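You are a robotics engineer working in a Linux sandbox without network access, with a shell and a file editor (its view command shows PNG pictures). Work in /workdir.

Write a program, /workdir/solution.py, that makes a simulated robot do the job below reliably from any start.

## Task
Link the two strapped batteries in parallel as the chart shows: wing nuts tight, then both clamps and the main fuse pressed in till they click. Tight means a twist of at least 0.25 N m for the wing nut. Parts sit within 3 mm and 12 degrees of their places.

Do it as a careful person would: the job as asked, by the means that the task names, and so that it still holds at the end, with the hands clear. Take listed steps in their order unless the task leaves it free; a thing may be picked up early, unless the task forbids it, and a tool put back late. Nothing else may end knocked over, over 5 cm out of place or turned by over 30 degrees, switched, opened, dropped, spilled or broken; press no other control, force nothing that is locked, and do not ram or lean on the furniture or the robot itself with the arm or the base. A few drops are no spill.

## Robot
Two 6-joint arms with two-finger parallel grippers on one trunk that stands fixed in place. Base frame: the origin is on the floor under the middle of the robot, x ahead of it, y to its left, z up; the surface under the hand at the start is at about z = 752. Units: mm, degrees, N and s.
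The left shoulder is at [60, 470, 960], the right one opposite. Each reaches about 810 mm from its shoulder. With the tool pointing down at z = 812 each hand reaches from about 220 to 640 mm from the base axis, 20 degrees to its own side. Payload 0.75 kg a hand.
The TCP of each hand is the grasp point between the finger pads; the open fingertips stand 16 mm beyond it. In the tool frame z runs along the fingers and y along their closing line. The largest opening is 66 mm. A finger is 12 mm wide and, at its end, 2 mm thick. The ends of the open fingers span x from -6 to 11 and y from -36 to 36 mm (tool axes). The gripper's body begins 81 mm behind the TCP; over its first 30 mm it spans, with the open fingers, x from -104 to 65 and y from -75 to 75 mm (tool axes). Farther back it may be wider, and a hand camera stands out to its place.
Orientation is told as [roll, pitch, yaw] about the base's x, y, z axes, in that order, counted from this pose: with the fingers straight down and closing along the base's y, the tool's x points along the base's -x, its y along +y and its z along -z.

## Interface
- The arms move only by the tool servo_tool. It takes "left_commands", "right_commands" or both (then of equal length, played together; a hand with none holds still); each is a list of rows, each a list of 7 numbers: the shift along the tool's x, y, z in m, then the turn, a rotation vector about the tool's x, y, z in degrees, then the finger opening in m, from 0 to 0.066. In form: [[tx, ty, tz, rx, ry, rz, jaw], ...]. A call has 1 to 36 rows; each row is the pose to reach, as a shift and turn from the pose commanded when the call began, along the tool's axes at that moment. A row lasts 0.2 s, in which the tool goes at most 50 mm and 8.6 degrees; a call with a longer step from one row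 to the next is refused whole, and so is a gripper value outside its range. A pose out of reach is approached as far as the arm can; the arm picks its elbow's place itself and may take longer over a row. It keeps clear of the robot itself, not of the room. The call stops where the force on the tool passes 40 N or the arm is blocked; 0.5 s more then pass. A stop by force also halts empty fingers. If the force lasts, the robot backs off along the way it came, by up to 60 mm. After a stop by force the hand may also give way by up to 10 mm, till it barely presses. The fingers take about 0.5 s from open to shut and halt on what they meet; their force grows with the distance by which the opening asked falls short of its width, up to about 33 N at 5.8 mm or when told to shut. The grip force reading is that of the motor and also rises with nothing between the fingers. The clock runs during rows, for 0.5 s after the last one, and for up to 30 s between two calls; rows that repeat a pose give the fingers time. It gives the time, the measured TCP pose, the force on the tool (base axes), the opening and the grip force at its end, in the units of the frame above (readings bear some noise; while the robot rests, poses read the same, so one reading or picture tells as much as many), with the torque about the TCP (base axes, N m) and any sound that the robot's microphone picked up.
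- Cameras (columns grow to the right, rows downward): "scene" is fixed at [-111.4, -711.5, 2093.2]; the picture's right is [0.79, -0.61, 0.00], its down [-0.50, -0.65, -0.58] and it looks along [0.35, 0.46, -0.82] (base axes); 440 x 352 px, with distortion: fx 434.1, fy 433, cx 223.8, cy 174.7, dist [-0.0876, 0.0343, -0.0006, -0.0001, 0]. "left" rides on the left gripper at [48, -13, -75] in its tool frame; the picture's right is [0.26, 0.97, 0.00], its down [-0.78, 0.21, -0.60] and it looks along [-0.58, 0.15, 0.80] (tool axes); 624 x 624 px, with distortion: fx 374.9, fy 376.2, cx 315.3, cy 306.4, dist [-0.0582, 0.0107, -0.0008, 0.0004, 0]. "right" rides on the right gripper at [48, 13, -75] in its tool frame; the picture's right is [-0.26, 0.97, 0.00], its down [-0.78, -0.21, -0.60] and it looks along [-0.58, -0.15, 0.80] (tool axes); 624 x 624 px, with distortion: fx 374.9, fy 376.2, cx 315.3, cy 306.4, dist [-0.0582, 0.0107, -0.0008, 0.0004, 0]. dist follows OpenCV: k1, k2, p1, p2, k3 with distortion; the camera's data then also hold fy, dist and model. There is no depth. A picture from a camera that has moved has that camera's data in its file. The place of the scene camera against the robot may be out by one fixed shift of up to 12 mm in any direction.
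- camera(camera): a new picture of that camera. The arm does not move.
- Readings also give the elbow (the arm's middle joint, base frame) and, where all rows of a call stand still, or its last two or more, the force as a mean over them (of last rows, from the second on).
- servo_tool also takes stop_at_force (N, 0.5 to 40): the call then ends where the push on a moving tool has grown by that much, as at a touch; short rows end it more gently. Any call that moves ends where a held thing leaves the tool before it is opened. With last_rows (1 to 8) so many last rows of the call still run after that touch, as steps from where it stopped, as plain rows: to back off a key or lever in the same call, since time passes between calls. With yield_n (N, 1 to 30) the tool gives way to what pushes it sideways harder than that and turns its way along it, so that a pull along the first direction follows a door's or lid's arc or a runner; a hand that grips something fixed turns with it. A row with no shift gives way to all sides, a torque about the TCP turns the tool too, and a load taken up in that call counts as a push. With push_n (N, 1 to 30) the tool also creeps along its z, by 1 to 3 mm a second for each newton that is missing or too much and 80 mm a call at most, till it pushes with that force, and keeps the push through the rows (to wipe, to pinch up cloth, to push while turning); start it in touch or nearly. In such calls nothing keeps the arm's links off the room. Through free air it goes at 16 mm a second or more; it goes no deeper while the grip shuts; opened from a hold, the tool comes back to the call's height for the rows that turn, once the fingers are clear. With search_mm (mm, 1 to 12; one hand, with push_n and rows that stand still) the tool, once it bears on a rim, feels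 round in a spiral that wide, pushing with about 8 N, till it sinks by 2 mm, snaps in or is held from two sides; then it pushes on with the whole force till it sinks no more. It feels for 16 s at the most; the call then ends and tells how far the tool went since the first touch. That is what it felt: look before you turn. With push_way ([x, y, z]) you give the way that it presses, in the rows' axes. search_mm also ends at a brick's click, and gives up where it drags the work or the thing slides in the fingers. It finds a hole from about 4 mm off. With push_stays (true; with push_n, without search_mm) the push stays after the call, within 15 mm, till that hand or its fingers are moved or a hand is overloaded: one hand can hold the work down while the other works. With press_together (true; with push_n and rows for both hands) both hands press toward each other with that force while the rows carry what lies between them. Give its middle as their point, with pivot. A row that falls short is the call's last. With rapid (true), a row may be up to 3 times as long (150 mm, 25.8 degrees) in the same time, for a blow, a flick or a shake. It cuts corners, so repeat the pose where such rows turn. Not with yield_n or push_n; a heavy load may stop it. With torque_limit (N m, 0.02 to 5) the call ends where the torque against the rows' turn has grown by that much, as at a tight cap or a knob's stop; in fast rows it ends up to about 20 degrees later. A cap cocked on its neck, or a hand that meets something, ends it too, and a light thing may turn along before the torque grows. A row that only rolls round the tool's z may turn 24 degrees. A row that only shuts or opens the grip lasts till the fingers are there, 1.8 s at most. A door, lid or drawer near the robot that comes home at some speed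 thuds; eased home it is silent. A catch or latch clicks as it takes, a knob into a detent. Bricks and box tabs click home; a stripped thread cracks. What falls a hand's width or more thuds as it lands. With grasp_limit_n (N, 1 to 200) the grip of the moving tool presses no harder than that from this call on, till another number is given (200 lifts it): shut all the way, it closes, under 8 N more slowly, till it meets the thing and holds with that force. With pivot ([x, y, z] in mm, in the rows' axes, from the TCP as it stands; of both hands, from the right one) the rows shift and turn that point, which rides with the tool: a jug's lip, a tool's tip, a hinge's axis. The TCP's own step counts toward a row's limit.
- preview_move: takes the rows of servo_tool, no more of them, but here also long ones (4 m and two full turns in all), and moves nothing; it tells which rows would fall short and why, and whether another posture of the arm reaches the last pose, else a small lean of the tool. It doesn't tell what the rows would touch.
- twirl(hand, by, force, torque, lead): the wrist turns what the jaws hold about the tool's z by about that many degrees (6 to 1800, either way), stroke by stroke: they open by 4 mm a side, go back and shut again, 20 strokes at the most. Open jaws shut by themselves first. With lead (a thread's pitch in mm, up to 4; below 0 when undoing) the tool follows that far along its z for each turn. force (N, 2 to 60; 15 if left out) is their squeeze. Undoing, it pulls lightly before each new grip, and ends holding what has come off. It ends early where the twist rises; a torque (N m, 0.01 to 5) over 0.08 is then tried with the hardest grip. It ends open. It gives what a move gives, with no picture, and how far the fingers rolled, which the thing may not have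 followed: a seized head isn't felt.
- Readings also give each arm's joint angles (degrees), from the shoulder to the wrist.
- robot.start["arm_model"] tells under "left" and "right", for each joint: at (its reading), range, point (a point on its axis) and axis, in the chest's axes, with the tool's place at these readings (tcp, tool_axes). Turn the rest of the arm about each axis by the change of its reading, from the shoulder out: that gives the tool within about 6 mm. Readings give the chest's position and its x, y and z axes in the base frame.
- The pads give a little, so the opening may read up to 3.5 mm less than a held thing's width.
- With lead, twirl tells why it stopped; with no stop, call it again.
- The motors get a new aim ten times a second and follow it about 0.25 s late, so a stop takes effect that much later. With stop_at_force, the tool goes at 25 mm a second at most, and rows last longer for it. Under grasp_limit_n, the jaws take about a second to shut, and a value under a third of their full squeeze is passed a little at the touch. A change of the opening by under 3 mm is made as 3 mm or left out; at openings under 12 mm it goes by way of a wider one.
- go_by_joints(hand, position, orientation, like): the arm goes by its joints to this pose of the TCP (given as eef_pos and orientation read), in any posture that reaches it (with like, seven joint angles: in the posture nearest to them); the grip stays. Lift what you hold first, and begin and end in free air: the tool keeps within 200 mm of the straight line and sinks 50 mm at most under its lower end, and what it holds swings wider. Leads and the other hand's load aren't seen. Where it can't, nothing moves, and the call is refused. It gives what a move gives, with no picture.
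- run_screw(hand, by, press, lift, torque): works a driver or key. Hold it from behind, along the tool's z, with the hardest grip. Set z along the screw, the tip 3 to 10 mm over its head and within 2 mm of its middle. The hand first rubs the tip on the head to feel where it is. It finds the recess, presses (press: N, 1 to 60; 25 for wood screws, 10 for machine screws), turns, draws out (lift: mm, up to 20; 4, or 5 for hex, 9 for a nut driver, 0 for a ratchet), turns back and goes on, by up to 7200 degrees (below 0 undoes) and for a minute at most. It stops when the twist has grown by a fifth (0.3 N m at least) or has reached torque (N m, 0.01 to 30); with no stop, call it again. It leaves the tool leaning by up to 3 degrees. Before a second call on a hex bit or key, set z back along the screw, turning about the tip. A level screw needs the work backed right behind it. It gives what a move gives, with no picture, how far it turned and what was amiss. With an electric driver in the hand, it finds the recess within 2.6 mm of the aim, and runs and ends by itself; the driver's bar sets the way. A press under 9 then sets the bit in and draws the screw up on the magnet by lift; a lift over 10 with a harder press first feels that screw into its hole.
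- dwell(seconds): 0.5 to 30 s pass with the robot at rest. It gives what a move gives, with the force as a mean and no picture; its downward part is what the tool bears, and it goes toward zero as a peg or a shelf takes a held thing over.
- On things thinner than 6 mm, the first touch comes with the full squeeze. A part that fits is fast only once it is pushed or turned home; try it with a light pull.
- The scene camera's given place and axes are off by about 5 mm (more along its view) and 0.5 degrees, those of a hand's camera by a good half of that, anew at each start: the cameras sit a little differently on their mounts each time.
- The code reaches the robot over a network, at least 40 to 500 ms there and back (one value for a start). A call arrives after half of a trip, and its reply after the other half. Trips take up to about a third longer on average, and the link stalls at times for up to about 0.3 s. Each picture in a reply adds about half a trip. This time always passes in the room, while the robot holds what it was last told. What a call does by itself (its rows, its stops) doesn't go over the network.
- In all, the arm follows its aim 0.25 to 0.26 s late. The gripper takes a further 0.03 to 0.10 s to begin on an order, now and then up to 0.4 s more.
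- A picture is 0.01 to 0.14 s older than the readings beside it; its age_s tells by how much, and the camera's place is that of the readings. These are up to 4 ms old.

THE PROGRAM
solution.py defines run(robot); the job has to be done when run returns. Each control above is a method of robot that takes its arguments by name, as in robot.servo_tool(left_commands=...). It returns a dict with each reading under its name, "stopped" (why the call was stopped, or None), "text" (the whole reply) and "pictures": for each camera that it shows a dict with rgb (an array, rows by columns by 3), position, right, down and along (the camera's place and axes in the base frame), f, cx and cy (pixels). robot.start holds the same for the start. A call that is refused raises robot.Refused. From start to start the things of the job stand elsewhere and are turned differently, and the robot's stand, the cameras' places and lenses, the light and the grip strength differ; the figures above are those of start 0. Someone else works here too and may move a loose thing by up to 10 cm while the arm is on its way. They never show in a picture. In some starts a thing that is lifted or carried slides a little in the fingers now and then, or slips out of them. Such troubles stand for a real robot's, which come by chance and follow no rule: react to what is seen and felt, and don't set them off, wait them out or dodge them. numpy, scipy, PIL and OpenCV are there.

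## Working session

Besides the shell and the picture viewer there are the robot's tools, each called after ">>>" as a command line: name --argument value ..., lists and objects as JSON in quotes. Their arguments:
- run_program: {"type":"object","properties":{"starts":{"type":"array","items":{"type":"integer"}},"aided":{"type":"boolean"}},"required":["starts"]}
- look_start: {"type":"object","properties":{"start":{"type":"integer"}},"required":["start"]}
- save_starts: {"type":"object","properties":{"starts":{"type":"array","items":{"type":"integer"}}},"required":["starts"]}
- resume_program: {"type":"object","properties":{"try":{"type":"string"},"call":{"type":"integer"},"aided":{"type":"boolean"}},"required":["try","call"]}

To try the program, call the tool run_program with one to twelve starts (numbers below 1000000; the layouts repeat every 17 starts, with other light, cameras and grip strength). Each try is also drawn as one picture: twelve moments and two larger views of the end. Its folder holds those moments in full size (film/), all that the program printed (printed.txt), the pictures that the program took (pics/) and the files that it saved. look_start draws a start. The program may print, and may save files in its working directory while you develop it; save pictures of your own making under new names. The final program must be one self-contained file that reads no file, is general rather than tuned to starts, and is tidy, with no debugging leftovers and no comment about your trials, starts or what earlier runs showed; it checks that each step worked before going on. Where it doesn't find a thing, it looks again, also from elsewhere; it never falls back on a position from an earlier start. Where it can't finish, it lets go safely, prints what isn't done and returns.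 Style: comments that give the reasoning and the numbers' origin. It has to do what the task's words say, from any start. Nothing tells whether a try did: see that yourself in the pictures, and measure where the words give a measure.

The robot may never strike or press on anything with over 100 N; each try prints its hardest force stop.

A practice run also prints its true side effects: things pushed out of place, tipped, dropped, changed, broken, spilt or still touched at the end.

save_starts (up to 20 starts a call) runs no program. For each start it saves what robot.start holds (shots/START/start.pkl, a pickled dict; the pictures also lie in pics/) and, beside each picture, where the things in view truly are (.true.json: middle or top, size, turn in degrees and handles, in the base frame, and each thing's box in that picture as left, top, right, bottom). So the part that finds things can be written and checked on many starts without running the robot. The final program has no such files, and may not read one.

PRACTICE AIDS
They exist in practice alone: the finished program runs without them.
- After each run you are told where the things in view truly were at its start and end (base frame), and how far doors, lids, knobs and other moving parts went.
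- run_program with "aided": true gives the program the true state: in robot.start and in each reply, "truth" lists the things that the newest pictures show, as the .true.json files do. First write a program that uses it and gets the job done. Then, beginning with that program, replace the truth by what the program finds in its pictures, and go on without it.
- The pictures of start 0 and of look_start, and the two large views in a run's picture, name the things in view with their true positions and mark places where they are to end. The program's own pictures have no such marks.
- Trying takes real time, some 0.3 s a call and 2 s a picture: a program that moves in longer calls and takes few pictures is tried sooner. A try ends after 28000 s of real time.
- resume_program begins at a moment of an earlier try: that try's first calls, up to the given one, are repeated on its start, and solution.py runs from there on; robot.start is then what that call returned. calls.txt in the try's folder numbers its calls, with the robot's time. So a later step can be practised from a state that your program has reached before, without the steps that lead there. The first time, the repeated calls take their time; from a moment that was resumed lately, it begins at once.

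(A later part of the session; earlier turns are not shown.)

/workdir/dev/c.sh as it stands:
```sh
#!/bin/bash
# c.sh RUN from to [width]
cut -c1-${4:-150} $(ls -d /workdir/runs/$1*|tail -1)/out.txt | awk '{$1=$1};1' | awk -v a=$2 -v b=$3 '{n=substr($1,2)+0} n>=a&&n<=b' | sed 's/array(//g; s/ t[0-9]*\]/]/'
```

>>> run_program --starts '[119,120,121,122,123,127,129,130,131,132,134,135]' --aided true

```text
start 119: the program ran to its end; ended at 2547 s after 2069 calls; force stops 0; side effects: twin fuse was dropped, not set down; twin red clamp was dropped, not set down; twin black clamp was dropped, not set down; picture: runs/052_start119/film.png
truly, at the start (base frame, mm): red ring lug middle [266.0, -259.0, 746.0], turned -95.0 degrees; red ring lug middle [331.0, -409.0, 746.0], turned 141.0 degrees; black ring lug middle [315.0, 541.0, 746.0], turned -69.0 degrees; black ring lug middle [296.0, 379.0, 746.0], turned 55.0 degrees; wing nut middle [365.0, -215.0, 751.0], turned -33.0 degrees; wing nut middle [363.0, -319.0, 751.0], turned 14.0 degrees; red push-on clamp middle [630.0, -429.0, 752.0], turned 174.0 degrees; wing nut middle [411.0, 356.0, 751.0], turned -22.0 degrees; wing nut middle [363.0, 401.0, 751.0], turned 5.0 degrees; black push-on clamp middle [607.0, 566.0, 752.0], turned 5.0 degrees; main fuse middle [583.0, 501.0, 759.0], turned -3.0 degrees; black link middle [331.0, 457.0, 745.0]; black feed middle [497.0, 467.0, 745.0]; red link middle [275.0, -344.0, 745.0]
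truly, at the end (base frame, mm): red ring lug middle [276.0, -11.0, 926.0], turned 118.0 degrees; red ring lug middle [274.0, 152.0, 926.0], turned -118.0 degrees; black ring lug middle [565.0, 151.0, 929.0], turned -61.0 degrees; black ring lug middle [565.0, -12.0, 929.0], turned 62.0 degrees; wing nut middle [285.0, -30.0, 944.0], turned -42.0 degrees; wing nut middle [555.0, -30.0, 944.0], turned -61.0 degrees; red push-on clamp middle [345.0, -44.0, 935.0], turned -90.0 degrees; wing nut middle [555.0, 170.0, 944.0], turned 43.0 degrees; wing nut middle [285.0, 170.0, 944.0], turned -158.0 degrees; black push-on clamp middle [593.0, 453.0, 772.0], turned -49.0 degrees; main fuse middle [475.0, -208.0, 756.0], turned 52.0 degrees; red feed middle [422.0, -200.0, 819.0]; black feed middle [499.0, 450.0, 748.0]; red link middle [249.0, 70.0, 928.0]; fuse rest middle [585.0, 505.0, 746.0], turned -6.0 degrees

start 120: the program ran to its end; ended at 2305 s after 1541 calls; force stops 0; side effects: none; picture: runs/052_start120/film.png
truly, at the start (base frame, mm): red ring lug middle [307.0, -295.0, 746.0], turned -101.0 degrees; red ring lug middle [355.0, -451.0, 746.0], turned 135.0 degrees; black ring lug middle [295.0, 517.0, 746.0], turned -57.0 degrees; black ring lug middle [308.0, 354.0, 746.0], turned 67.0 degrees; wing nut middle [542.0, -240.0, 751.0], turned 9.0 degrees; wing nut middle [415.0, -371.0, 751.0], turned 12.0 degrees; red push-on clamp middle [643.0, -512.0, 752.0], turned -173.0 degrees; wing nut middle [437.0, 287.0, 751.0], turned -30.0 degrees; wing nut middle [450.0, 444.0, 751.0], turned -20.0 degrees; main fuse middle [636.0, 436.0, 759.0], turned 1.0 degrees; black link middle [327.0, 438.0, 745.0]
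truly, at the end (base frame, mm): red ring lug middle [345.0, 88.0, 928.0], turned -127.0 degrees; red ring lug middle [317.0, -73.0, 929.0], turned 108.0 degrees; black ring lug middle [566.0, 119.0, 929.0], turned -72.0 degrees; black ring lug middle [536.0, -41.0, 926.0], turned 51.0 degrees; wing nut middle [605.0, -80.0, 944.0], turned -68.0 degrees; wing nut middle [335.0, -80.0, 944.0], turned -50.0 degrees; red push-on clamp middle [395.0, -94.0, 935.0], turned -90.0 degrees; wing nut middle [605.0, 120.0, 944.0], turned 42.0 degrees; wing nut middle [335.0, 120.0, 944.0], turned 22.0 degrees; black push-on clamp middle [544.0, 135.0, 937.0], turned -92.0 degrees; black feed middle [543.0, 286.0, 840.0]; red feed middle [464.0, -242.0, 814.0]; red link middle [307.0, 12.0, 925.0]

start 121: the program ran to its end; ended at 1779 s after 1146 calls; force stops 0; side effects: twin red clamp was dropped, not set down; twin black clamp was dropped, not set down; twin fuse was dropped, not set down; picture: runs/052_start121/film.png
truly, at the start (base frame, mm): red ring lug middle [364.0, -407.0, 746.0], turned -104.0 degrees; red ring lug middle [404.0, -566.0, 746.0], turned 132.0 degrees; black ring lug middle [324.0, 412.0, 746.0], turned -53.0 degrees; black ring lug middle [350.0, 251.0, 746.0], turned 71.0 degrees; wing nut middle [289.0, -345.0, 751.0], turned 38.0 degrees; red push-on clamp middle [634.0, -577.0, 752.0], turned -180.0 degrees; wing nut middle [482.0, 190.0, 751.0], turned -2.0 degrees; wing nut middle [409.0, 189.0, 751.0], turned -13.0 degrees; black push-on clamp middle [620.0, 457.0, 752.0], turned -8.0 degrees; main fuse middle [568.0, 318.0, 759.0], turned -5.0 degrees; black link middle [362.0, 336.0, 745.0]
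truly, at the end (base frame, mm): red ring lug middle [408.0, -99.0, 927.0], turned -121.0 degrees; red ring lug middle [397.0, -263.0, 926.0], turned 114.0 degrees; black ring lug middle [614.0, 2.0, 929.0], turned -63.0 degrees; black ring lug middle [615.0, -162.0, 929.0], turned 63.0 degrees; wing nut middle [605.0, -180.0, 944.0], turned 105.0 degrees; wing nut middle [335.0, -180.0, 944.0], turned -61.0 degrees; red push-on clamp middle [395.0, -193.0, 936.0], turned -89.0 degrees; wing nut middle [335.0, 20.0, 944.0], turned -167.0 degrees; wing nut middle [605.0, 20.0, 944.0], turned 37.0 degrees; black push-on clamp middle [546.0, 34.0, 935.0], turned -94.0 degrees; main fuse middle [675.0, -395.0, 779.0], turned -90.0 degrees; red feed middle [469.0, -346.0, 828.0]; red link middle [377.0, -179.0, 927.0]; black feed middle [543.0, 191.0, 843.0]; fuse rest middle [570.0, 337.0, 746.0], turned -4.0 degrees

start 122: the program ran to its end; ended at 3720 s after 2240 calls; force stops 0; side effects: twin fuse on the floor; twin red clamp was dropped, not set down; twin fuse was dropped, not set down; picture: runs/052_start122/film.png
truly, at the start (base frame, mm): red ring lug middle [303.0, -359.0, 746.0], turned -119.0 degrees; red ring lug middle [299.0, -522.0, 746.0], turned 116.0 degrees; black ring lug middle [354.0, 440.0, 746.0], turned -64.0 degrees; black ring lug middle [349.0, 277.0, 746.0], turned 60.0 degrees; wing nut middle [435.0, -404.0, 751.0], turned -18.0 degrees; wing nut middle [482.0, -343.0, 751.0], turned 18.0 degrees; red push-on clamp middle [674.0, -619.0, 752.0], turned -176.0 degrees; wing nut middle [402.0, 182.0, 751.0], turned -1.0 degrees; wing nut middle [317.0, 214.0, 751.0], turned 18.0 degrees; black push-on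 clamp middle [648.0, 418.0, 752.0], turned 3.0 degrees; main fuse middle [608.0, 357.0, 759.0], turned 4.0 degrees; red link middle [275.0, -440.0, 745.0]
truly, at the end (base frame, mm): red ring lug middle [326.0, 2.0, 929.0], turned -118.0 degrees; red ring lug middle [326.0, -161.0, 929.0], turned 118.0 degrees; black ring lug middle [525.0, 0.0, 935.0], turned -64.0 degrees; black ring lug middle [524.0, -164.0, 935.0], turned 64.0 degrees; wing nut middle [605.0, -180.0, 944.0], turned -77.0 degrees; wing nut middle [443.0, -307.0, 747.0], turned 109.0 degrees; wing nut middle [605.0, 20.0, 944.0], turned 35.0 degrees; wing nut middle [335.0, 20.0, 944.0], turned 18.0 degrees; black push-on clamp middle [545.0, 34.0, 935.0], turned -88.0 degrees; red feed middle [467.0, -349.0, 818.0]; red link middle [300.0, -79.0, 924.0]; black feed middle [542.0, 189.0, 840.0]; black link middle [548.0, -82.0, 926.0]; fuse rest middle [608.0, 356.0, 746.0], turned 4.0 degrees

start 123: the program ran to its end; ended at 3855 s after 2676 calls; force stops 0; side effects: twin black clamp was dropped, not set down; twin red clamp was dropped, not set down; twin fuse was dropped, not set down; picture: runs/052_start123/film.png
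truly, at the start (base frame, mm): red ring lug middle [371.0, -254.0, 746.0], turned -123.0 degrees; red ring lug middle [357.0, -417.0, 746.0], turned 113.0 degrees; black ring lug middle [352.0, 489.0, 746.0], turned -61.0 degrees; black ring lug middle [354.0, 325.0, 746.0], turned 63.0 degrees; wing nut middle [471.0, -232.0, 751.0], turned -17.0 degrees; wing nut middle [532.0, -206.0, 751.0], turned 19.0 degrees; red push-on clamp middle [708.0, -446.0, 752.0], turned -174.0 degrees; wing nut middle [462.0, 331.0, 751.0], turned 15.0 degrees; wing nut middle [433.0, 444.0, 751.0], turned -8.0 degrees; black push-on clamp middle [702.0, 568.0, 752.0], turned 5.0 degrees; main fuse middle [626.0, 444.0, 759.0], turned 3.0 degrees; black link middle [379.0, 407.0, 745.0]; red link middle [338.0, -333.0, 745.0]
truly, at the end (base frame, mm): red ring lug middle [376.0, 152.0, 929.0], turned -118.0 degrees; red ring lug middle [376.0, -11.0, 929.0], turned 118.0 degrees; black ring lug middle [755.0, 28.0, 888.0], turned 159.0 degrees; black ring lug middle [660.0, 150.0, 931.0], turned -81.0 degrees; wing nut middle [385.0, -30.0, 944.0], turned -52.0 degrees; wing nut middle [655.0, -30.0, 944.0], turned -67.0 degrees; red push-on clamp middle [445.0, -44.0, 935.0], turned -90.0 degrees; wing nut middle [655.0, 170.0, 944.0], turned 48.0 degrees; wing nut middle [407.0, 502.0, 748.0], turned -11.0 degrees; black push-on clamp middle [674.0, 428.0, 757.0], turned -67.0 degrees; red link middle [350.0, 70.0, 924.0]; red feed middle [517.0, -196.0, 816.0]; black feed middle [600.0, 449.0, 750.0]; fuse rest middle [628.0, 446.0, 746.0], turned 4.0 degrees

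start 127: the program ran to its end; ended at 2857 s after 2013 calls; force stops 0; side effects: none; picture: runs/052_start127/film.png
truly, at the start (base frame, mm): red ring lug middle [321.0, -178.0, 746.0], turned -128.0 degrees; red ring lug middle [294.0, -339.0, 746.0], turned 108.0 degrees; black ring lug middle [321.0, 599.0, 746.0], turned -68.0 degrees; black ring lug middle [305.0, 437.0, 746.0], turned 56.0 degrees; wing nut middle [492.0, -154.0, 751.0], turned -34.0 degrees; wing nut middle [350.0, -274.0, 751.0], turned 39.0 degrees; red push-on clamp middle [652.0, -398.0, 752.0], turned -178.0 degrees; wing nut middle [392.0, 384.0, 751.0], turned -20.0 degrees; wing nut middle [455.0, 451.0, 751.0], turned 27.0 degrees; black push-on clamp middle [643.0, 611.0, 752.0], turned 6.0 degrees; main fuse middle [626.0, 544.0, 759.0], turned -6.0 degrees; red link middle [282.0, -254.0, 745.0]
truly, at the end (base frame, mm): red ring lug middle [325.0, 39.0, 929.0], turned 118.0 degrees; black ring lug middle [614.0, 202.0, 929.0], turned -63.0 degrees; black ring lug middle [614.0, 38.0, 929.0], turned 63.0 degrees; wing nut middle [335.0, 20.0, 944.0], turned -44.0 degrees; wing nut middle [605.0, 20.0, 944.0], turned -63.0 degrees; red push-on clamp middle [395.0, 6.0, 935.0], turned -90.0 degrees; wing nut middle [605.0, 220.0, 944.0], turned 50.0 degrees; wing nut middle [465.0, 466.0, 753.0], turned 66.0 degrees; main fuse middle [674.0, -202.0, 785.0], turned -94.0 degrees; black feed middle [545.0, 387.0, 840.0]; red link middle [300.0, 120.0, 924.0]; red feed middle [468.0, -146.0, 816.0]

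start 129: the program ran to its end; ended at 3642 s after 2086 calls; force stops 2, the hardest at 62 N; side effects: twin red lug0 on the floor; picture: runs/052_start129/film.png
truly, at the start (base frame, mm): red ring lug middle [366.0, -229.0, 746.0], turned -102.0 degrees; red ring lug middle [410.0, -386.0, 746.0], turned 133.0 degrees; black ring lug middle [319.0, 562.0, 746.0], turned -49.0 degrees; black ring lug middle [355.0, 402.0, 746.0], turned 75.0 degrees; wing nut middle [310.0, -131.0, 751.0], turned 24.0 degrees; wing nut middle [518.0, -154.0, 751.0], turned 48.0 degrees; red push-on clamp middle [666.0, -359.0, 752.0], turned -172.0 degrees; wing nut middle [453.0, 360.0, 751.0], turned 18.0 degrees; wing nut middle [426.0, 440.0, 751.0], turned -4.0 degrees; black push-on clamp middle [623.0, 625.0, 752.0], turned 3.0 degrees; main fuse middle [553.0, 396.0, 759.0], turned 15.0 degrees; red link middle [363.0, -314.0, 745.0]
truly, at the end (base frame, mm): black ring lug middle [615.0, 201.0, 929.0], turned -62.0 degrees; black ring lug middle [614.0, 38.0, 929.0], turned 62.0 degrees; wing nut middle [605.0, 20.0, 944.0], turned -59.0 degrees; wing nut middle [335.0, 20.0, 944.0], turned 135.0 degrees; red push-on clamp middle [395.0, 6.0, 935.0], turned -89.0 degrees; wing nut middle [335.0, 220.0, 944.0], turned 31.0 degrees; wing nut middle [605.0, 220.0, 944.0], turned -130.0 degrees; black push-on clamp middle [545.0, 234.0, 935.0], turned -91.0 degrees; main fuse middle [534.0, 345.0, 751.0], turned -3.0 degrees; black feed middle [546.0, 391.0, 860.0]; fuse rest middle [553.0, 394.0, 746.0], turned 14.0 degrees; red feed middle [470.0, -148.0, 820.0]

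start 130: the program ran to its end; ended at 2271 s after 1433 calls; force stops 0; side effects: none; picture: runs/052_start130/film.png
truly, at the start (base frame, mm): red ring lug middle [316.0, -365.0, 746.0], turned -113.0 degrees; red ring lug middle [331.0, -527.0, 746.0], turned 123.0 degrees; black ring lug middle [391.0, 412.0, 746.0], turned -86.0 degrees; black ring lug middle [326.0, 262.0, 746.0], turned 39.0 degrees; wing nut middle [436.0, -362.0, 751.0], turned -28.0 degrees; wing nut middle [532.0, -468.0, 751.0], turned 22.0 degrees; red push-on clamp middle [676.0, -544.0, 752.0], turned 174.0 degrees; wing nut middle [290.0, 196.0, 751.0], turned -27.0 degrees; wing nut middle [348.0, 169.0, 751.0], turned 45.0 degrees; black push-on clamp middle [619.0, 450.0, 752.0], turned 6.0 degrees; main fuse middle [608.0, 349.0, 759.0], turned 1.0 degrees; black link middle [382.0, 326.0, 745.0]; red link middle [298.0, -448.0, 745.0]
truly, at the end (base frame, mm): red ring lug middle [326.0, 2.0, 929.0], turned -118.0 degrees; black ring lug middle [615.0, 2.0, 929.0], turned -63.0 degrees; black ring lug middle [614.0, -162.0, 929.0], turned 62.0 degrees; wing nut middle [605.0, -180.0, 944.0], turned -76.0 degrees; wing nut middle [335.0, 20.0, 944.0], turned 16.0 degrees; black push-on clamp middle [545.0, 34.0, 935.0], turned -91.0 degrees; main fuse middle [675.0, -394.0, 779.0], turned -90.0 degrees; red feed middle [478.0, -350.0, 824.0]; red link middle [301.0, -80.0, 924.0]; black feed middle [542.0, 189.0, 841.0]; fuse rest middle [608.0, 346.0, 746.0], turned 1.0 degrees

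start 131: the program ran to its end; ended at 3106 s after 2098 calls; force stops 0; side effects: none; picture: runs/052_start131/film.png
truly, at the start (base frame, mm): red ring lug middle [298.0, -245.0, 746.0], turned -109.0 degrees; red ring lug middle [324.0, -406.0, 746.0], turned 127.0 degrees; black ring lug middle [324.0, 440.0, 746.0], turned -58.0 degrees; black ring lug middle [335.0, 277.0, 746.0], turned 66.0 degrees; wing nut middle [530.0, -317.0, 751.0], turned 6.0 degrees; wing nut middle [490.0, -239.0, 751.0], turned -19.0 degrees; red push-on clamp middle [678.0, -480.0, 752.0], turned -175.0 degrees; black push-on clamp middle [615.0, 487.0, 752.0], turned -2.0 degrees; main fuse middle [564.0, 285.0, 759.0], turned 5.0 degrees; red link middle [286.0, -329.0, 745.0]; black link middle [355.0, 360.0, 745.0]
truly, at the end (base frame, mm): red ring lug middle [326.0, 102.0, 929.0], turned -118.0 degrees; red ring lug middle [325.0, -61.0, 929.0], turned 118.0 degrees; black ring lug middle [615.0, 102.0, 929.0], turned -63.0 degrees; wing nut middle [335.0, -80.0, 944.0], turned -51.0 degrees; wing nut middle [605.0, -80.0, 944.0], turned -70.0 degrees; red push-on clamp middle [395.0, -94.0, 935.0], turned -89.0 degrees; wing nut middle [605.0, 120.0, 944.0], turned 43.0 degrees; black push-on clamp middle [545.0, 134.0, 935.0], turned -90.0 degrees; main fuse middle [741.0, -164.0, 751.0], turned 10.0 degrees; red feed middle [470.0, -248.0, 818.0]; black feed middle [541.0, 281.0, 840.0]; fuse rest middle [565.0, 281.0, 746.0], turned 4.0 degrees; red link middle [300.0, 20.0, 924.0]

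start 132: the program ran to its end; ended at 5640 s after 3268 calls; force stops 0; side effects: twin red clamp was dropped, not set down; twin fuse was dropped, not set down; twin black clamp was dropped, not set down; picture: runs/052_start132/film.png
truly, at the start (base frame, mm): red ring lug middle [296.0, -269.0, 746.0], turned -120.0 degrees; red ring lug middle [291.0, -432.0, 746.0], turned 116.0 degrees; black ring lug middle [362.0, 480.0, 746.0], turned -77.0 degrees; black ring lug middle [321.0, 322.0, 746.0], turned 47.0 degrees; wing nut middle [524.0, -259.0, 751.0], turned 31.0 degrees; wing nut middle [547.0, -357.0, 751.0], turned 3.0 degrees; red push-on clamp middle [646.0, -478.0, 752.0], turned -179.0 degrees; wing nut middle [390.0, 362.0, 751.0], turned -6.0 degrees; wing nut middle [466.0, 295.0, 751.0], turned -19.0 degrees; black push-on clamp middle [651.0, 551.0, 752.0], turned 0.0 degrees; main fuse middle [656.0, 441.0, 759.0], turned 5.0 degrees; red link middle [268.0, -350.0, 745.0]
truly, at the end (base frame, mm): red ring lug middle [326.0, 102.0, 929.0], turned -118.0 degrees; red ring lug middle [325.0, -61.0, 929.0], turned 117.0 degrees; black ring lug middle [523.0, 193.0, 927.0], turned -80.0 degrees; black ring lug middle [475.0, 37.0, 941.0], turned 45.0 degrees; wing nut middle [605.0, -80.0, 944.0], turned -69.0 degrees; wing nut middle [342.0, -248.0, 748.0], turned -151.0 degrees; red push-on clamp middle [395.0, -94.0, 935.0], turned -89.0 degrees; wing nut middle [375.0, 316.0, 751.0], turned 167.0 degrees; wing nut middle [605.0, 120.0, 944.0], turned 43.0 degrees; black push-on clamp middle [629.0, 452.0, 762.0], turned -45.0 degrees; main fuse middle [675.0, -294.0, 779.0], turned 90.0 degrees; red feed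 middle [470.0, -247.0, 820.0]; black feed middle [541.0, 417.0, 746.0]; black link middle [523.0, 108.0, 933.0]; red link middle [300.0, 21.0, 924.0]

start 134: the program ran to its end; ended at 4121 s after 2089 calls; force stops 0; side effects: twin fuse was dropped, not set down; twin black clamp was dropped, not set down; twin red clamp was dropped, not set down; picture: runs/052_start134/film.png
truly, at the start (base frame, mm): red ring lug middle [384.0, -225.0, 746.0], turned -115.0 degrees; red ring lug middle [393.0, -388.0, 746.0], turned 121.0 degrees; black ring lug middle [349.0, 504.0, 746.0], turned -43.0 degrees; black ring lug middle [403.0, 350.0, 746.0], turned 81.0 degrees; wing nut middle [491.0, -220.0, 751.0], turned -6.0 degrees; wing nut middle [481.0, -293.0, 751.0], turned 47.0 degrees; red push-on clamp middle [723.0, -402.0, 752.0], turned -174.0 degrees; wing nut middle [603.0, 326.0, 751.0], turned 10.0 degrees; wing nut middle [480.0, 374.0, 751.0], turned 47.0 degrees; black push-on clamp middle [697.0, 591.0, 752.0], turned 5.0 degrees; main fuse middle [654.0, 485.0, 759.0], turned -31.0 degrees; black link middle [400.0, 436.0, 745.0]; red link middle [363.0, -308.0, 745.0]
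truly, at the end (base frame, mm): red ring lug middle [375.0, 152.0, 929.0], turned -118.0 degrees; red ring lug middle [375.0, -11.0, 929.0], turned 118.0 degrees; black ring lug middle [664.0, 152.0, 929.0], turned -62.0 degrees; black ring lug middle [664.0, -12.0, 929.0], turned 62.0 degrees; wing nut middle [655.0, -30.0, 944.0], turned -69.0 degrees; wing nut middle [624.0, -54.0, 928.0], turned 24.0 degrees; red push-on clamp middle [446.0, -44.0, 935.0], turned -88.0 degrees; wing nut middle [655.0, 170.0, 944.0], turned 48.0 degrees; black push-on clamp middle [595.0, 184.0, 935.0], turned -92.0 degrees; main fuse middle [725.0, -244.0, 779.0], turned -90.0 degrees; black feed middle [597.0, 343.0, 841.0]; red link middle [349.0, 71.0, 924.0]; red feed middle [523.0, -199.0, 820.0]

start 135: the program ran to its end; ended at 2353 s after 1414 calls; force stops 0; side effects: none; picture: runs/052_start135/film.png
truly, at the start (base frame, mm): red ring lug middle [290.0, -340.0, 746.0], turned -120.0 degrees; red ring lug middle [283.0, -503.0, 746.0], turned 115.0 degrees; black ring lug middle [337.0, 461.0, 746.0], turned -77.0 degrees; black ring lug middle [294.0, 303.0, 746.0], turned 47.0 degrees; wing nut middle [379.0, -305.0, 751.0], turned -31.0 degrees; wing nut middle [294.0, -418.0, 751.0], turned 30.0 degrees; red push-on clamp middle [620.0, -501.0, 752.0], turned 180.0 degrees; wing nut middle [428.0, 277.0, 751.0], turned -14.0 degrees; wing nut middle [398.0, 334.0, 751.0], turned -5.0 degrees; black push-on clamp middle [553.0, 475.0, 752.0], turned -4.0 degrees; main fuse middle [588.0, 402.0, 759.0], turned 28.0 degrees; black link middle [340.0, 375.0, 745.0]; black feed middle [475.0, 368.0, 745.0]
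truly, at the end (base frame, mm): red ring lug middle [275.0, 52.0, 929.0], turned -118.0 degrees; red ring lug middle [275.0, -111.0, 929.0], turned 118.0 degrees; black ring lug middle [566.0, 52.0, 929.0], turned -62.0 degrees; black ring lug middle [566.0, -111.0, 929.0], turned 61.0 degrees; wing nut middle [555.0, -130.0, 944.0], turned -68.0 degrees; wing nut middle [429.0, -267.0, 747.0], turned -65.0 degrees; red push-on clamp middle [345.0, -144.0, 935.0], turned -88.0 degrees; wing nut middle [285.0, 70.0, 944.0], turned 14.0 degrees; wing nut middle [555.0, 70.0, 944.0], turned 34.0 degrees; black push-on clamp middle [495.0, 84.0, 935.0], turned -91.0 degrees; main fuse middle [625.0, -344.0, 782.0], turned 90.0 degrees; red feed middle [424.0, -300.0, 823.0]; black feed middle [488.0, 232.0, 839.0]; fuse rest middle [588.0, 401.0, 746.0], turned 28.0 degrees; red link middle [249.0, -30.0, 924.0]
```

```bash
cd /workdir; cat > dev/drops.py <<'E'
import sys,glob,re,ast
for f in sorted(glob.glob(f'/workdir/runs/{sys.argv[1]}*/out.txt')):
    drop='';tr=[]
    for l in open(f):
        if ' DROP ' in l: drop=re.sub(r' t\d+\]',']',l.strip()).replace('.0','').replace(' DROP','');tr=[]
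        elif 'Trouble with' in l: tr.append(l.split(': ',1)[1].strip()[:38])
        elif 'RESULT' in l:
            if sys.argv[2] in l and (drop or 'FAILED' in l):
                print(f.split('start')[1][:3],drop[:170],'|',l.split('RESULT ')[1].strip().split(' [')[0][-22:],l.split()[-1],'|',[t for t in tr if 'stopped: held' not in t][:3])
            drop='';tr=[]
E
python dev/drops.py 052 link; python dev/drops.py 052 nut
```

```text
119 [72] red ring at [-93, -175, 1071] -> [(-59, -423, 746, 128, 180), (-88, -262, 746, -108, 180)] | the red link ok 146 146 | ['the red lug slipped out.']
119 [212] black ring at [-105, 466, 774] -> [(-102, 466, 746, -69, 0), (-121, 304, 746, 55, 0)] | the black link ok 88 88 | []
120 [76] red ring at [-146, -70, 996] -> [(-124, 71, 930, -126, 13), (-149, -89, 938, 109, 15)] | the red link FAILED 316 | ['the red lug was not picked up.', 'the red lug was not picked up.', 'the red lug was not picked up.']
120 [391] black ring at [110, 96, 1032] -> [(90, 99, 929, -71, 2), (66, -62, 926, 54, 0)] | the black link FAILED 321 | ['the black lug was not picked up.', 'the black lug was not picked up.', 'the black lug was not picked up.']
121 [72] red ring at [-73, -135, 1073] -> [(-50, -19, 927, -121, 1), (-61, -182, 927, 114, 1)] | the red link FAILED 315 | ['the red lug was not picked up.', 'the red lug was not picked up.', 'the red lug was not picked up.']
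121 [392] black ring at [-52, 455, 1073] -> [(-21, 483, 746, -102, 0), (-125, 357, 746, 23, 0)] | the black link ok 208 208 | ['the black lug slipped out.', 'the black lug swung round in the finge']
122 [72] red ring at [-67, -370, 1070] -> [(-56, -226, 755, -122, 7), (-67, -389, 747, 114, 2)] | the red link ok 108 108 | []
122 [183] black ring at [73, 98, 1056] -> [(51, 93, 935, -66, 18), (47, -71, 936, 63, 18)] | the black link FAILED 315 | ['the black lug was not picked up.', 'the black lug was not picked up.', 'the black lug was not picked up.']
123 [71] red ring at [-152, -481, 880] -> [(-146, -501, 746, 116, 0)] | the red link ok 99 99 | []
123 [173] black ring at [-1, 263, 1071] -> [(-3, 354, 748, 157, 4), (-106, 480, 749, -78, 6)] | the black link FAILED 372 | ['the black lug was not picked up.', 'the black lug was not picked up.', 'the black lug was not picked up.']
127 [70] red ring at [-177, -453, 769] -> [(-142, -298, 746, -128, 0), (-171, -459, 746, 108, 0)] | the red link ok 89 89 | []
127 [161] black ring at [-31, 375, 1073] -> [(-23, 422, 751, -64, 11), (-28, 259, 750, 60, 10)] | the black link ok 98 98 | []
129 [72] red ring at [-99, -285, 1072] -> [(-220, -196, 748, -22, 154), (-115, -318, 748, 103, 154)] | the red link FAILED 352 | ['the red lug slipped out.', 'the red lug slipped out.', 'the red lug was not picked up.']
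129 [423] black ring at [-148, 442, 823] -> [(-157, 447, 746, -46, 0), (-112, 290, 746, 78, 0)] | the black link ok 98 98 | []
130 [69] red ring at [-81, -439, 1029] -> [(-91, -292, 746, -117, 0), (-87, -455, 746, 120, 0)] | the red link ok 97 97 | []
130 [163] black ring at [-79, 496, 764] -> [(-77, 490, 746, -85, 0), (-142, 341, 746, 38, 0)] | the black link ok 91 91 | []
131 [73] red ring at [-142, -418, 884] -> [(-175, -280, 746, -108, 0), (-147, -441, 746, 128, 0)] | the red link ok 103 103 | []
131 [176] black ring at [-119, 416, 934] -> [(-133, 426, 746, -63, 0), (-137, 263, 746, 61, 0)] | the black link ok 109 109 | []
132 [76] red ring at [-102, -83, 1061] -> [(-68, 55, 926, -128, 0), (-98, -105, 929, 107, 2)] | the red link ok 134 134 | []
132 [208] black ring at [50, 143, 1071] -> [(51, 172, 927, -79, 4), (5, 15, 941, 46, 5)] | the black link FAILED 320 | ['the black lug was not picked up.', 'the black lug was not picked up.', 'the black lug was not picked up.']
134 [66] red ring at [-123, -455, 764] -> [(-134, -301, 746, -114, 0), (-125, -464, 746, 121, 0)] | the red link ok 79 79 | []
134 [148] black ring at [-76, 432, 1050] -> [(-70, 428, 746, -39, 0), (-7, 277, 746, 84, 0)] | the black link ok 99 99 | []
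135 [74] red ring at [-124, -468, 908] -> [(-118, -484, 746, 113, 0)] | the red link ok 109 109 | []
135 [175] black ring at [-79, 488, 781] -> [(-70, 489, 746, -78, 0), (-116, 332, 746, 46, 0)] | the black link ok 81 81 | []
119 [304] wing nut at [-48, -393, 885] -> [(-52, -289, 751, -33, 0), (-51, -390, 751, 12, 0)] | the right - stud ok 62 62 | []
119 [402] wing nut at [-58, 332, 904] -> [(-132, -104, 944, -42, 0), (137, -104, 944, -61, 0), (-6, 281, 751, -22, 0), (-57, 325, 751, 5, 0)] |  the left - stud ok 64 64 | []
120 [708] wing nut at [74, -266, 961] -> [(70, -264, 751, 9, 0), (-55, -394, 751, 12, 0), (-20, 420, 751, -20, 0)] | the right - stud ok 66 66 | []
120 [811] wing nut at [89, 189, 981] -> [(134, -103, 944, -68, 0), (-135, -103, 944, -50, 0), (102, 225, 747, -23, 118)] |  the left - stud ok 70 70 | []
121 [594] wing nut at [-143, -247, 981] -> [(-150, -263, 751, 34, 0)] | the right - stud ok 67 67 | []
121 [658] wing nut at [-161, -262, 788] -> [(146, -100, 944, 105, 0), (-152, -264, 751, 34, 0)] | the right + stud ok 56 56 | []
121 [719] wing nut at [14, 277, 813] -> [(146, -100, 944, 105, 0), (-123, -100, 944, -61, 0), (23, 269, 751, -2, 0), (-49, 268, 751, -13, 0)] |  the left - stud ok 73 73 | []
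122 [494] wing nut at [133, -102, 978] -> [(-38, -318, 751, -18, 0), (11, -243, 747, -14, 118), (-156, 299, 751, 18, 0)] | the right - stud ok 66 66 | []
122 [603] wing nut at [16, -251, 978] -> [(131, -94, 944, -77, 0), (-30, -221, 747, 109, 118), (-156, 299, 751, 18, 0)] | he right + stud FAILED 683 | ['the fallen nut was not picked up.', 'the fallen nut was not picked up.', 'the fallen nut was not picked up.']
122 [1245] wing nut at [-65, 270, 807] -> [(131, -94, 944, -77, 0), (-30, -221, 747, 109, 118), (-70, 267, 751, -1, 0), (-156, 299, 751, 18, 0)] |  the left - stud ok 68 68 | []
122 [1311] wing nut at [-151, 295, 885] -> [(131, -94, 944, -77, 0), (-30, -221, 747, 109, 118), (131, 105, 944, 35, 0), (-155, 299, 751, 19, 0)] |  the left + stud ok 60 60 | []
123 [551] wing nut at [104, -141, 979] -> [(-45, -303, 751, -17, 0), (99, -153, 931, -22, 0), (-109, 430, 748, -11, 90)] | the right - stud ok 96 96 | []
123 [639] wing nut at [-60, -269, 979] -> [(-57, -273, 751, 7, 0), (-109, 430, 748, -11, 90)] | the right + stud ok 83 83 | []
123 [717] wing nut at [-59, 266, 793] -> [(-131, -101, 944, -52, 0), (138, -101, 944, -67, 0), (-53, 259, 751, 15, 0), (-109, 430, 748, -11, 90)] |  the left - stud ok 55 55 | []
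123  | the left + stud FAILED 714 | ['the fallen nut was not picked up.', 'the fallen nut was not picked up.', 'the left arm fell short of a pose.']
127 [257] wing nut at [-14, -282, 981] -> [(-20, -287, 751, 12, 0), (-71, 263, 751, -20, 0), (0, 344, 753, 57, 49)] | the right - stud ok 80 80 | []
127 [384] wing nut at [135, 100, 971] -> [(-128, -100, 944, -44, 0), (141, 99, 944, 80, 0), (0, 344, 753, 57, 49)] |  the left - stud ok 42 42 | []
127  | the left + stud FAILED 677 | ['the fallen nut was not picked up.', 'the left arm fell short of a pose.', 'the left arm fell short of a pose.']
129 [520] wing nut at [80, -133, 980] -> [(67, -135, 931, -30, 0), (51, -271, 751, 48, 0), (-13, 242, 751, 18, 0)] | the right - stud ok 96 96 | []
129 [627] wing nut at [-61, -185, 980] -> [(138, -97, 944, -59, 0), (14, -227, 748, -29, 90), (-13, 242, 751, 18, 0)] | he right + stud ok 396 396 | ['the fallen nut was not picked up.']
129 [1010] wing nut at [-43, 319, 786] -> [(138, -97, 944, -59, 0), (-131, -97, 944, 135, 0), (-40, 322, 751, -4, 0)] |  the left - stud ok 55 55 | []
129 [1068] wing nut at [-138, 101, 980] -> [(138, -97, 944, -59, 0), (-131, -97, 944, 135, 0), (-98, 131, 931, 78, 0), (138, 102, 944, -130, 0)] |  the left + stud ok 75 75 | []
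130 [258] wing nut at [63, -390, 961] -> [(-32, -282, 751, -28, 0), (61, -389, 751, 22, 0), (-178, 275, 751, -27, 0)] | the right - stud ok 64 64 | []
130 [358] wing nut at [-6, 182, 980] -> [(-133, -100, 944, 122, 0), (8, 347, 748, 119, 90), (-120, 248, 751, 45, 0)] | the left - stud FAILED 177 | ['the left arm fell short of a pose.', 'the left arm fell short of a pose.', 'the left arm fell short of a pose.']
130 [536] wing nut at [-109, 149, 980] -> [(-133, -100, 944, 122, 0), (8, 347, 748, 119, 90), (-102, 168, 931, 60, 0)] | the left + stud ok 668 668 | ['the fallen nut was not picked up.', 'the fallen nut was not picked up.', 'the fallen nut was not picked up.']
131 [298] wing nut at [133, -103, 970] -> [(56, -339, 751, 6, 0), (131, -102, 944, -41, 0)] | the right - stud ok 51 51 | []
131 [376] wing nut at [64, 421, 906] -> [(-138, -102, 944, -51, 0), (131, -102, 944, -70, 0), (5, 432, 751, 151, 152)] |  the left - stud ok 70 70 | []
131  | the left + stud FAILED nodrop | ['the fallen nut was not picked up.', 'the left arm fell short of a pose.', 'the fallen nut was not picked up.']
132 [523] wing nut at [133, -103, 979] -> [(54, -280, 751, 28, 0), (54, -257, 751, -105, 75), (-80, 340, 751, -6, 0), (-4, 273, 751, -19, 0)] | the right - stud ok 64 64 | []
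132  | he right + stud FAILED 930 | ['the fallen nut was not picked up.', 'the fallen nut was not picked up.', 'the fallen nut was not picked up.']
132 [1518] wing nut at [-17, 274, 979] -> [(134, -101, 944, -69, 0), (-128, -269, 748, -151, 90), (-95, 294, 751, 167, 180), (-26, 257, 747, -72, 118)] | the left - stud ok 371 371 | ['the left arm fell short of a pose.']
132  | the left + stud FAILED 883 | ['the fallen nut was not picked up.', 'the fallen nut was not picked up.', 'the left arm fell short of a pose.']
134 [250] wing nut at [110, -138, 979] -> [(-27, -296, 751, -6, 0), (105, -130, 928, 24, 90)] | the right - stud ok 77 77 | []
134  | he right + stud FAILED 607 | ['the fallen nut was not picked up.', 'the fallen nut was not picked up.', 'the fallen nut was not picked up.']
134 [938] wing nut at [81, 260, 776] -> [(136, -106, 944, -69, 0), (105, -130, 928, 24, 90), (85, 249, 751, 10, 0)] |  the left - stud ok 62 62 | []
134  | the left + stud FAILED 795 | ['the fallen nut was not picked up.', 'the fallen nut was not picked up.', 'the fallen nut was not picked up.']
135 [260] wing nut at [56, -187, 979] -> [(-31, -277, 751, -31, 0), (18, -239, 747, -65, 118), (-12, 361, 751, -5, 0)] | the right - stud ok 65 65 | []
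135  | he right + stud FAILED 708 | ['the fallen nut was not picked up.', 'the fallen nut was not picked up.', 'the fallen nut was not picked up.']
135 [1035] wing nut at [68, 213, 979] -> [(144, -102, 944, -68, 0), (18, -239, 747, -65, 118), (70, 217, 751, 18, 0), (-12, 361, 751, -5, 0)] |  the left - stud ok 69 69 | []
```

```bash
cd /workdir; python dev/drops.py 052 clamp; python dev/drops.py 052 fuse
```

```text
119 [499] red push at [148, -421, 994] -> [(179, -446, 752, -158, 0)] | the red clamp ok 62 62 | []
119 [611] black push at [104, 210, 994] -> [(175, 378, 772, -49, 12)] | the black clamp FAILED 301 | ['the black clamp was not picked up.', 'the black clamp was not picked up.', 'the black clamp was not picked up.']
120 [1015] red push at [114, -441, 997] -> [(135, -483, 752, -153, 0)] | the red clamp ok 64 64 | []
120 [1124] black push at [94, 176, 995] -> [(72, 283, 756, -114, 8)] | the black clamp FAILED 341 | ['the black clamp would not go onto its ', 'the black clamp was not seen on its po', 'the black clamp was not picked up.']
121 [894] red push at [160, -492, 943] -> [(175, -467, 752, -165, 0)] | the red clamp ok 60 60 | []
121 [998] black push at [105, 282, 994] -> [(195, 447, 752, -45, 0)] | the black clamp ok 93 93 | []
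122 [1369] red push at [106, -396, 992] -> [(133, -408, 752, -128, 0)] | the red clamp ok 65 65 | []
122 [1484] black push at [190, 494, 844] -> [(174, 504, 752, 2, 0)] | the black clamp ok 66 66 | []
123 [1502] red push at [176, -488, 992] -> [(183, -436, 752, -140, 0)] | the red clamp ok 80 80 | []
123 [1650] black push at [75, 100, 995] -> [(157, 356, 757, -67, 11)] | the black clamp FAILED 286 | ['the black clamp was not picked up.', 'the black clamp was not picked up.', 'the black clamp was not picked up.']
127 [1097] red push at [195, -515, 898] -> [(209, -465, 752, -157, 0)] | the red clamp ok 66 66 | []
127 [1209] black push at [95, 194, 996] -> [(155, 374, 756, -46, 9)] | the black clamp ok 71 71 | []
129 [1143] red push at [203, -476, 846] -> [(199, -474, 752, -172, 0)] | the red clamp ok 71 71 | []
129 [1311] black push at [131, 404, 994] -> [(141, 437, 752, -27, 0)] | the black clamp ok 68 68 | []
130 [1201] red push at [106, -350, 994] -> [(183, -455, 752, 178, 0)] | the red clamp ok 65 65 | []
130 [1316] black push at [158, 526, 864] -> [(153, 524, 752, 1, 0)] | the black clamp ok 77 77 | []
131 [1186] red push at [-42, -147, 995] -> [(81, -307, 760, -88, 5)] | the red clamp ok 66 66 | []
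131 [1317] black push at [124, 331, 993] -> [(135, 400, 756, -22, 9)] | the black clamp ok 72 72 | []
132 [2771] red push at [-35, -165, 994] -> [(111, -377, 752, -141, 0)] | the red clamp ok 61 61 | []
132 [2882] black push at [152, 379, 993] -> [(144, 426, 763, -57, 11)] | the black clamp FAILED 327 | ['the black clamp would not go onto its ', 'the black clamp was not picked up.', 'the black clamp was not picked up.']
134 [1788] red push at [145, -407, 995] -> [(181, -431, 752, -149, 0)] | the red clamp ok 89 89 | []
134 [1935] black push at [85, 139, 992] -> [(211, 413, 752, -35, 0)] | the black clamp ok 76 76 | []
135 [1154] red push at [210, -471, 846] -> [(208, -462, 752, -175, 0)] | the red clamp ok 66 66 | []
135 [1281] black push at [147, 503, 938] -> [(146, 485, 752, -14, 0)] | the black clamp ok 74 74 | []
119 [561] main fuse at [166, 430, 960] -> [(166, 428, 759, -2, 38)] | ing out the fuse ok 50 50 | []
119 [915] main fuse at [190, -319, 941] -> [(61, -282, 756, 53, 144)] | the fuse FAILED 1175 | ['the fuse did not click.', 'the fuse was not picked up.', 'the fuse was not picked up.']
120 [1078] main fuse at [166, 416, 790] -> [(162, 411, 759, 1, 9)] | ing out the fuse ok 45 45 | []
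120 [1469] main fuse at [-18, -112, 980] -> [(-12, -115, 943, -90, 76)] | the fuse ok 94 94 | []
121 [954] main fuse at [81, 364, 981] -> [(102, 454, 751, 10, 81)] | ing out the fuse ok 44 44 | []
121 [1094] main fuse at [-63, 18, 981] -> [(-73, 41, 931, -90, 64)] | the fuse ok 73 73 | []
122 [1434] main fuse at [100, 369, 978] -> [(81, 352, 751, -15, 31)] | ing out the fuse ok 50 50 | []
122 [1553] main fuse at [180, -313, 959] -> [(-237, -566, 11, 2, 17)] | the fuse FAILED 708 | ['the fuse was not picked up.', 'the fuse was not picked up.', 'the fuse was not picked up.']
123 [1568] main fuse at [73, 305, 979] -> [(62, 226, 751, 5, 118)] | ing out the fuse ok 82 82 | []
123  | the fuse FAILED nodrop | ['the fuse was not picked up.', 'the fuse was not picked up.', 'the fuse was not picked up.']
127 [1163] main fuse at [152, 422, 890] -> [(153, 422, 759, -4, 9)] | ing out the fuse ok 46 46 | []
127 [1284] main fuse at [202, -316, 825] -> [(209, -320, 785, -93, 30)] | the fuse FAILED 751 | ['the fuse was not picked up.', 'the fuse was not picked up.', 'the fuse was not picked up.']
129 [1212] main fuse at [54, 216, 980] -> [(67, 227, 751, -3, 29)] | ing out the fuse ok 97 97 | []
129  | the fuse FAILED nodrop | ['the fuse was not picked up.', 'the fuse was not picked up.', 'the fuse was not picked up.']
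130 [1266] main fuse at [139, 429, 866] -> [(138, 427, 759, -1, 9)] | ing out the fuse ok 50 50 | []
130 [1393] main fuse at [-87, 49, 965] -> [(-78, 44, 931, -91, 56)] | the fuse ok 58 58 | []
131 [1255] main fuse at [-95, -49, 962] -> [(-92, -52, 931, 89, 5)] | ing out the fuse ok 67 67 | []
131 [1393] main fuse at [59, -196, 980] -> [(267, -186, 751, 10, 80)] | the fuse FAILED 727 | ['the fuse was not picked up.', 'the fuse was not picked up.', 'the fuse was not picked up.']
132 [2834] main fuse at [43, 186, 980] -> [(148, 281, 751, 109, 40)] | ing out the fuse ok 48 48 | []
132 [3212] main fuse at [168, -306, 979] -> [(34, -235, 751, 51, 12)] | the fuse ok 79 79 | []
134 [1879] main fuse at [39, 252, 979] -> [(42, 237, 751, -57, 102)] | ing out the fuse ok 57 57 | []
134 [2014] main fuse at [39, -170, 979] -> [(27, -148, 943, -90, 46)] | the fuse ok 97 97 | []
135 [1220] main fuse at [-92, 44, 978] -> [(-112, 52, 931, 98, 118)] | ing out the fuse ok 61 61 | []
135 [1360] main fuse at [140, -257, 978] -> [(139, -243, 751, 90, 125)] | the fuse ok 77 77 | []
```

```bash
cd /workdir; for r in "122 603 760" "135 330 480" "130 358 440" "134 330 470"; do set -- $r; echo "## $1"; dev/c.sh 052_start$1 $2 $3 150 | grep -v "scan wing\|\] \." | grep -v "scan fallen nut \[(0.[0-3]\|nut \[\]\|nut \[(-" | head -24; done
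```

```text
## 122
[603] DROP wing nut at [16.0, -251.0, 978.0] -> [(131, -94, 944, -77.0, 0), (-30, -221, 747, 109.0, 118), (-156, 299, 751, 18.0, 0)]
[603] Trouble with the nut on the right + stud: the right arm was stopped: held thing left the tool (injected).
[606] == the nut on the right + stud
[609] nut on 0.24 46.13 -0.04 41.91 (116, 747.0, 118)
[642] again wing nut 0.26 46 [-5.5 -2.4 -2.3 -1.2 0. -4.8]
[646] again wing nut 0.32 56 [10. -7.1 -2.2 -1.6 1.8 -5.8]
[679] again wing nut 0.28 48 [-6.2 -0.6 6.6 -1.3 1. -6.9]
[685] scan fallen nut [(0.48, [ 456., -302.])), (0.36, [ 493., -437.])), (0.33, [ 683., -606.]))]
[697] scan fallen nut [(0.71, [ 457., -309.])), (0.43, [ 647., -355.])), (0.4, [ 489., -444.]))]
[700] scan fallen nut [(0.43, [623., 14.])), (0.35, [607., -2.])), (0.31, [ 400., -197.]))]
[706] scan fallen nut [(0.5, [617., 5.])), (0.43, [ 627., -170.])), (0.4, [602., 1.]))]
[712] again fallen nut 0.41 52 [ 0.3 -5.4 -6. 0.1 0.2 -15.1]
[715] again fallen nut 0.27 32 [ 5.6 8.1 -1.7 -0.4 0.8 -2. ]
[718] again fallen nut 0.4 36 [ -2. -13.6 -0.6 -0.1 -0. 2.8]
[724] scan fallen nut [(0.57, [ 456., -309.])), (0.45, [ 449., -311.])), (0.4, [ 701., -622.]))]
[727] scan fallen nut [(0.45, [ 703., -616.])), (0.35, [ 520., -698.])), (0.32, [ 483., -539.]))]
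[736] scan fallen nut [(0.67, [ 454., -306.])), (0.43, [ 493., -439.])), (0.43, [ 651., -615.]))]
[739] scan fallen nut [(0.43, [599., 1.])), (0.43, [627., 25.])), (0.29, [ 394., -188.]))]
[745] scan fallen nut [(0.58, [ 627., -176.])), (0.36, [631., -20.])), (0.34, [628., -35.]))]
[748] again fallen nut 0.22 26 [-13. -4. 0. -0. -0.1 -1.1]
[751] scan fallen nut [(0.41, [ 632., -222.])), (0.36, [534., 102.])), (0.33, [ 625., -202.]))]
[754] again fallen nut 0.29 34 [ 3.9 -2.8 -1. -0.7 0.4 4.7]
[757] again fallen nut 0.33 29 [ 0.2 -2.1 2.6 0.3 0.1 -3.8]
[760] again fallen nut 0.26 32 [-1.1 0.9 -3.6 -0.3 0.7 -0.3]
## 135
[345] again wing nut 0.39 70 [-2.1 0.4 -1.2 -0.4 -0.2 7.4]
[348] scan fallen nut [(0.41, [ 634., -492.])), (0.35, [ 398., -414.])), (0.27, [ 587., -296.]))]
[351] scan fallen nut [(0.58, [ 431., -260.])), (0.35, [ 462., -337.])), (0.3, [ 643., -490.]))]
[354] scan fallen nut [(0.43, [ 637., -489.])), (0.33, [ 401., -450.])), (0.31, [ 394., -424.]))]
[360] scan fallen nut [(0.42, [ 603., -488.])), (0.37, [ 644., -379.])), (0.3, [ 643., -311.]))]
[363] scan fallen nut [(0.72, [ 431., -260.])), (0.38, [ 418., -248.])), (0.31, [ 585., -300.]))]
[369] scan fallen nut [(0.5, [ 428., -252.])), (0.43, [ 431., -265.])), (0.37, [ 478., -333.]))]
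[378] scan fallen nut [(0.41, [ 643., -379.])), (0.31, [ 491., -490.])), (0.31, [ 653., -390.]))]
[381] scan fallen nut [(0.67, [ 431., -260.])), (0.31, [ 584., -301.])), (0.28, [ 425., -349.]))]
[384] again fallen nut 0.33 39 [-2.1 -2. -3.6 -0.2 0.4 -9.2]
[384] Trouble with the nut on the right + stud: the fallen nut was not picked up.
[387] == the nut on the right + stud
[390] nut on 0.29 54.61 0.09 42.45 (123, 747.0, 118)
[423] again wing nut 0.28 48 [ 1.6 1. -0.2 -0.7 0.4 -1.1]
[456] again wing nut 0.42 60 [-5.5 -2.3 -3.9 -0. -0.2 -5. ]
[459] again wing nut 0.33 46 [-2.1 -0.9 -1.4 -0.9 0.4 0.7]
[465] scan fallen nut [(0.56, [ 430., -260.])), (0.45, [ 431., -264.])), (0.38, [ 644., -494.]))]
[471] scan fallen nut [(0.43, [ 591., -238.])), (0.37, [ 646., -372.])), (0.35, [ 493., -497.]))]
[474] scan fallen nut [(0.4, [ 643., -379.])), (0.29, [ 527., -339.])), (0.23, [ 485., -496.]))]
[477] scan fallen nut [(0.72, [ 431., -260.])), (0.41, [ 399., -381.])), (0.4, [ 419., -248.]))]
[480] scan fallen nut [(0.42, [552., 55.])), (0.41, [493., 86.])), (0.38, [356., 141.]))]
## 130
[358] DROP wing nut at [-6.0, 182.0, 980.0] -> [(-133, -100, 944, 122.0, 0), (8, 347, 748, 119.0, 90), (-120, 248, 751, 45.0, 0)]
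[358] Trouble with the nut on the left - stud: the left arm was stopped: held thing left the tool (injected).
[361] == the nut on the left - stud
[364] nut on 0.32 57.25 9.7 3.5 (36, 944.0, 0)
[397] again wing nut 0.32 55 [ 3.9 -0.3 -7.9 -0.3 -0.4 -4.6]
[400] again wing nut 0.37 60 [ 1.4 0.1 -9.4 -0.4 -0.7 -7.2]
[403] again wing nut 0.27 47 [ 4.3 -0.5 -0.3 0.1 0.5 1.9]
[409] again wing nut 0.74 132 [ 1.4 -1.5 -1.7 1. 0.2 0.3]
[412] take 0.69 121.79 [-0.4 -0.41 -0.22 0.35 0.17 -0.15]
[415] at grasp [-1.13 -1.03 -0.12 0.63 0.39 -0.1 ] [ 32.4 38.1 100.7 37.2 54.9 -128.5] [-2.1 2. 1.9]
[419] lay out [432. 240. 739.52] 90.0 [0. 0. 0.] 40
[427] laid [ 1.53 -0.47 -2.02 -0.13 -0.17 0.18] [0.2 0.5 2.7]
[436] < servo_tool left hand out of reach, approached as far as the arm can: row 22 (row 22: joint 5 at its end (1 is at the shoulder); short b
[436] Trouble with the nut on the left - stud: the left arm fell short of a pose.
[438] < servo_tool left hand out of reach, approached as far as the arm can: row 1 (row 1: joint 5 at its end (1 is at the shoulder); short by
[438] not risen [ 3.42 -1.68 -44.9 -0.08 0.06 0.01] [ 1.2 -0.8 -0.9]
[439] < servo_tool left hand out of reach, approached as far as the arm can: row 1 (row 1: joint 5 at its end (1 is at the shoulder); short by
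[439] not risen [ 3.32 -1.79 -44.71 -0.13 -0.01 0.05] [ 2.1 -0.8 -1.4]
[440] < servo_tool left hand out of reach, approached as far as the arm can: row 2 (row 2: joint 5 at its end (1 is at the shoulder); short by
[440] not risen [ 3.32 -2. -43.51 -0.11 -0.14 0.2 ] [ 7.3 -3.2 -0.4]
## 134
[345] again wing nut 0.26 45 [11.1 5.9 -2.5 -0. 0.8 -8.6]
[351] scan fallen nut [(0.4, [ 724., -387.])), (0.31, [ 696., -284.])), (0.3, [ 694., -196.]))]
[354] scan fallen nut [(0.44, [ 326., -807.])), (0.42, [ 756., -382.])), (0.41, [ 520., -361.]))]
[363] scan fallen nut [(0.5, [ 528., -265.])), (0.42, [ 691., -195.])), (0.37, [ 513., -289.]))]
[366] again fallen nut 0.0 0 [-0. 0.3 -0. 0. 0. 0.1]
[369] scan fallen nut [(0.41, [ 510., -321.])), (0.37, [ 698., -283.])), (0.36, [ 344., -136.]))]
[378] scan fallen nut [(0.42, [ 762., -258.])), (0.36, [ 696., -282.])), (0.36, [ 690., -270.]))]
[384] scan fallen nut [(0.49, [ 519., -278.])), (0.41, [ 692., -195.])), (0.37, [ 699., -282.]))]
[384] Trouble with the nut on the right + stud: the fallen nut was not picked up.
[387] == the nut on the right + stud
[390] nut on 0.27 49.07 0.34 27.04 (30, 928.0, 90)
[423] again wing nut 0.19 33 [-11.3 -1.4 8.5 -0.5 -0.3 -1.1]
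[462] scan fallen nut [(0.42, [ 520., -361.])), (0.34, [ 735., -384.])), (0.33, [ 539., -542.]))]
```

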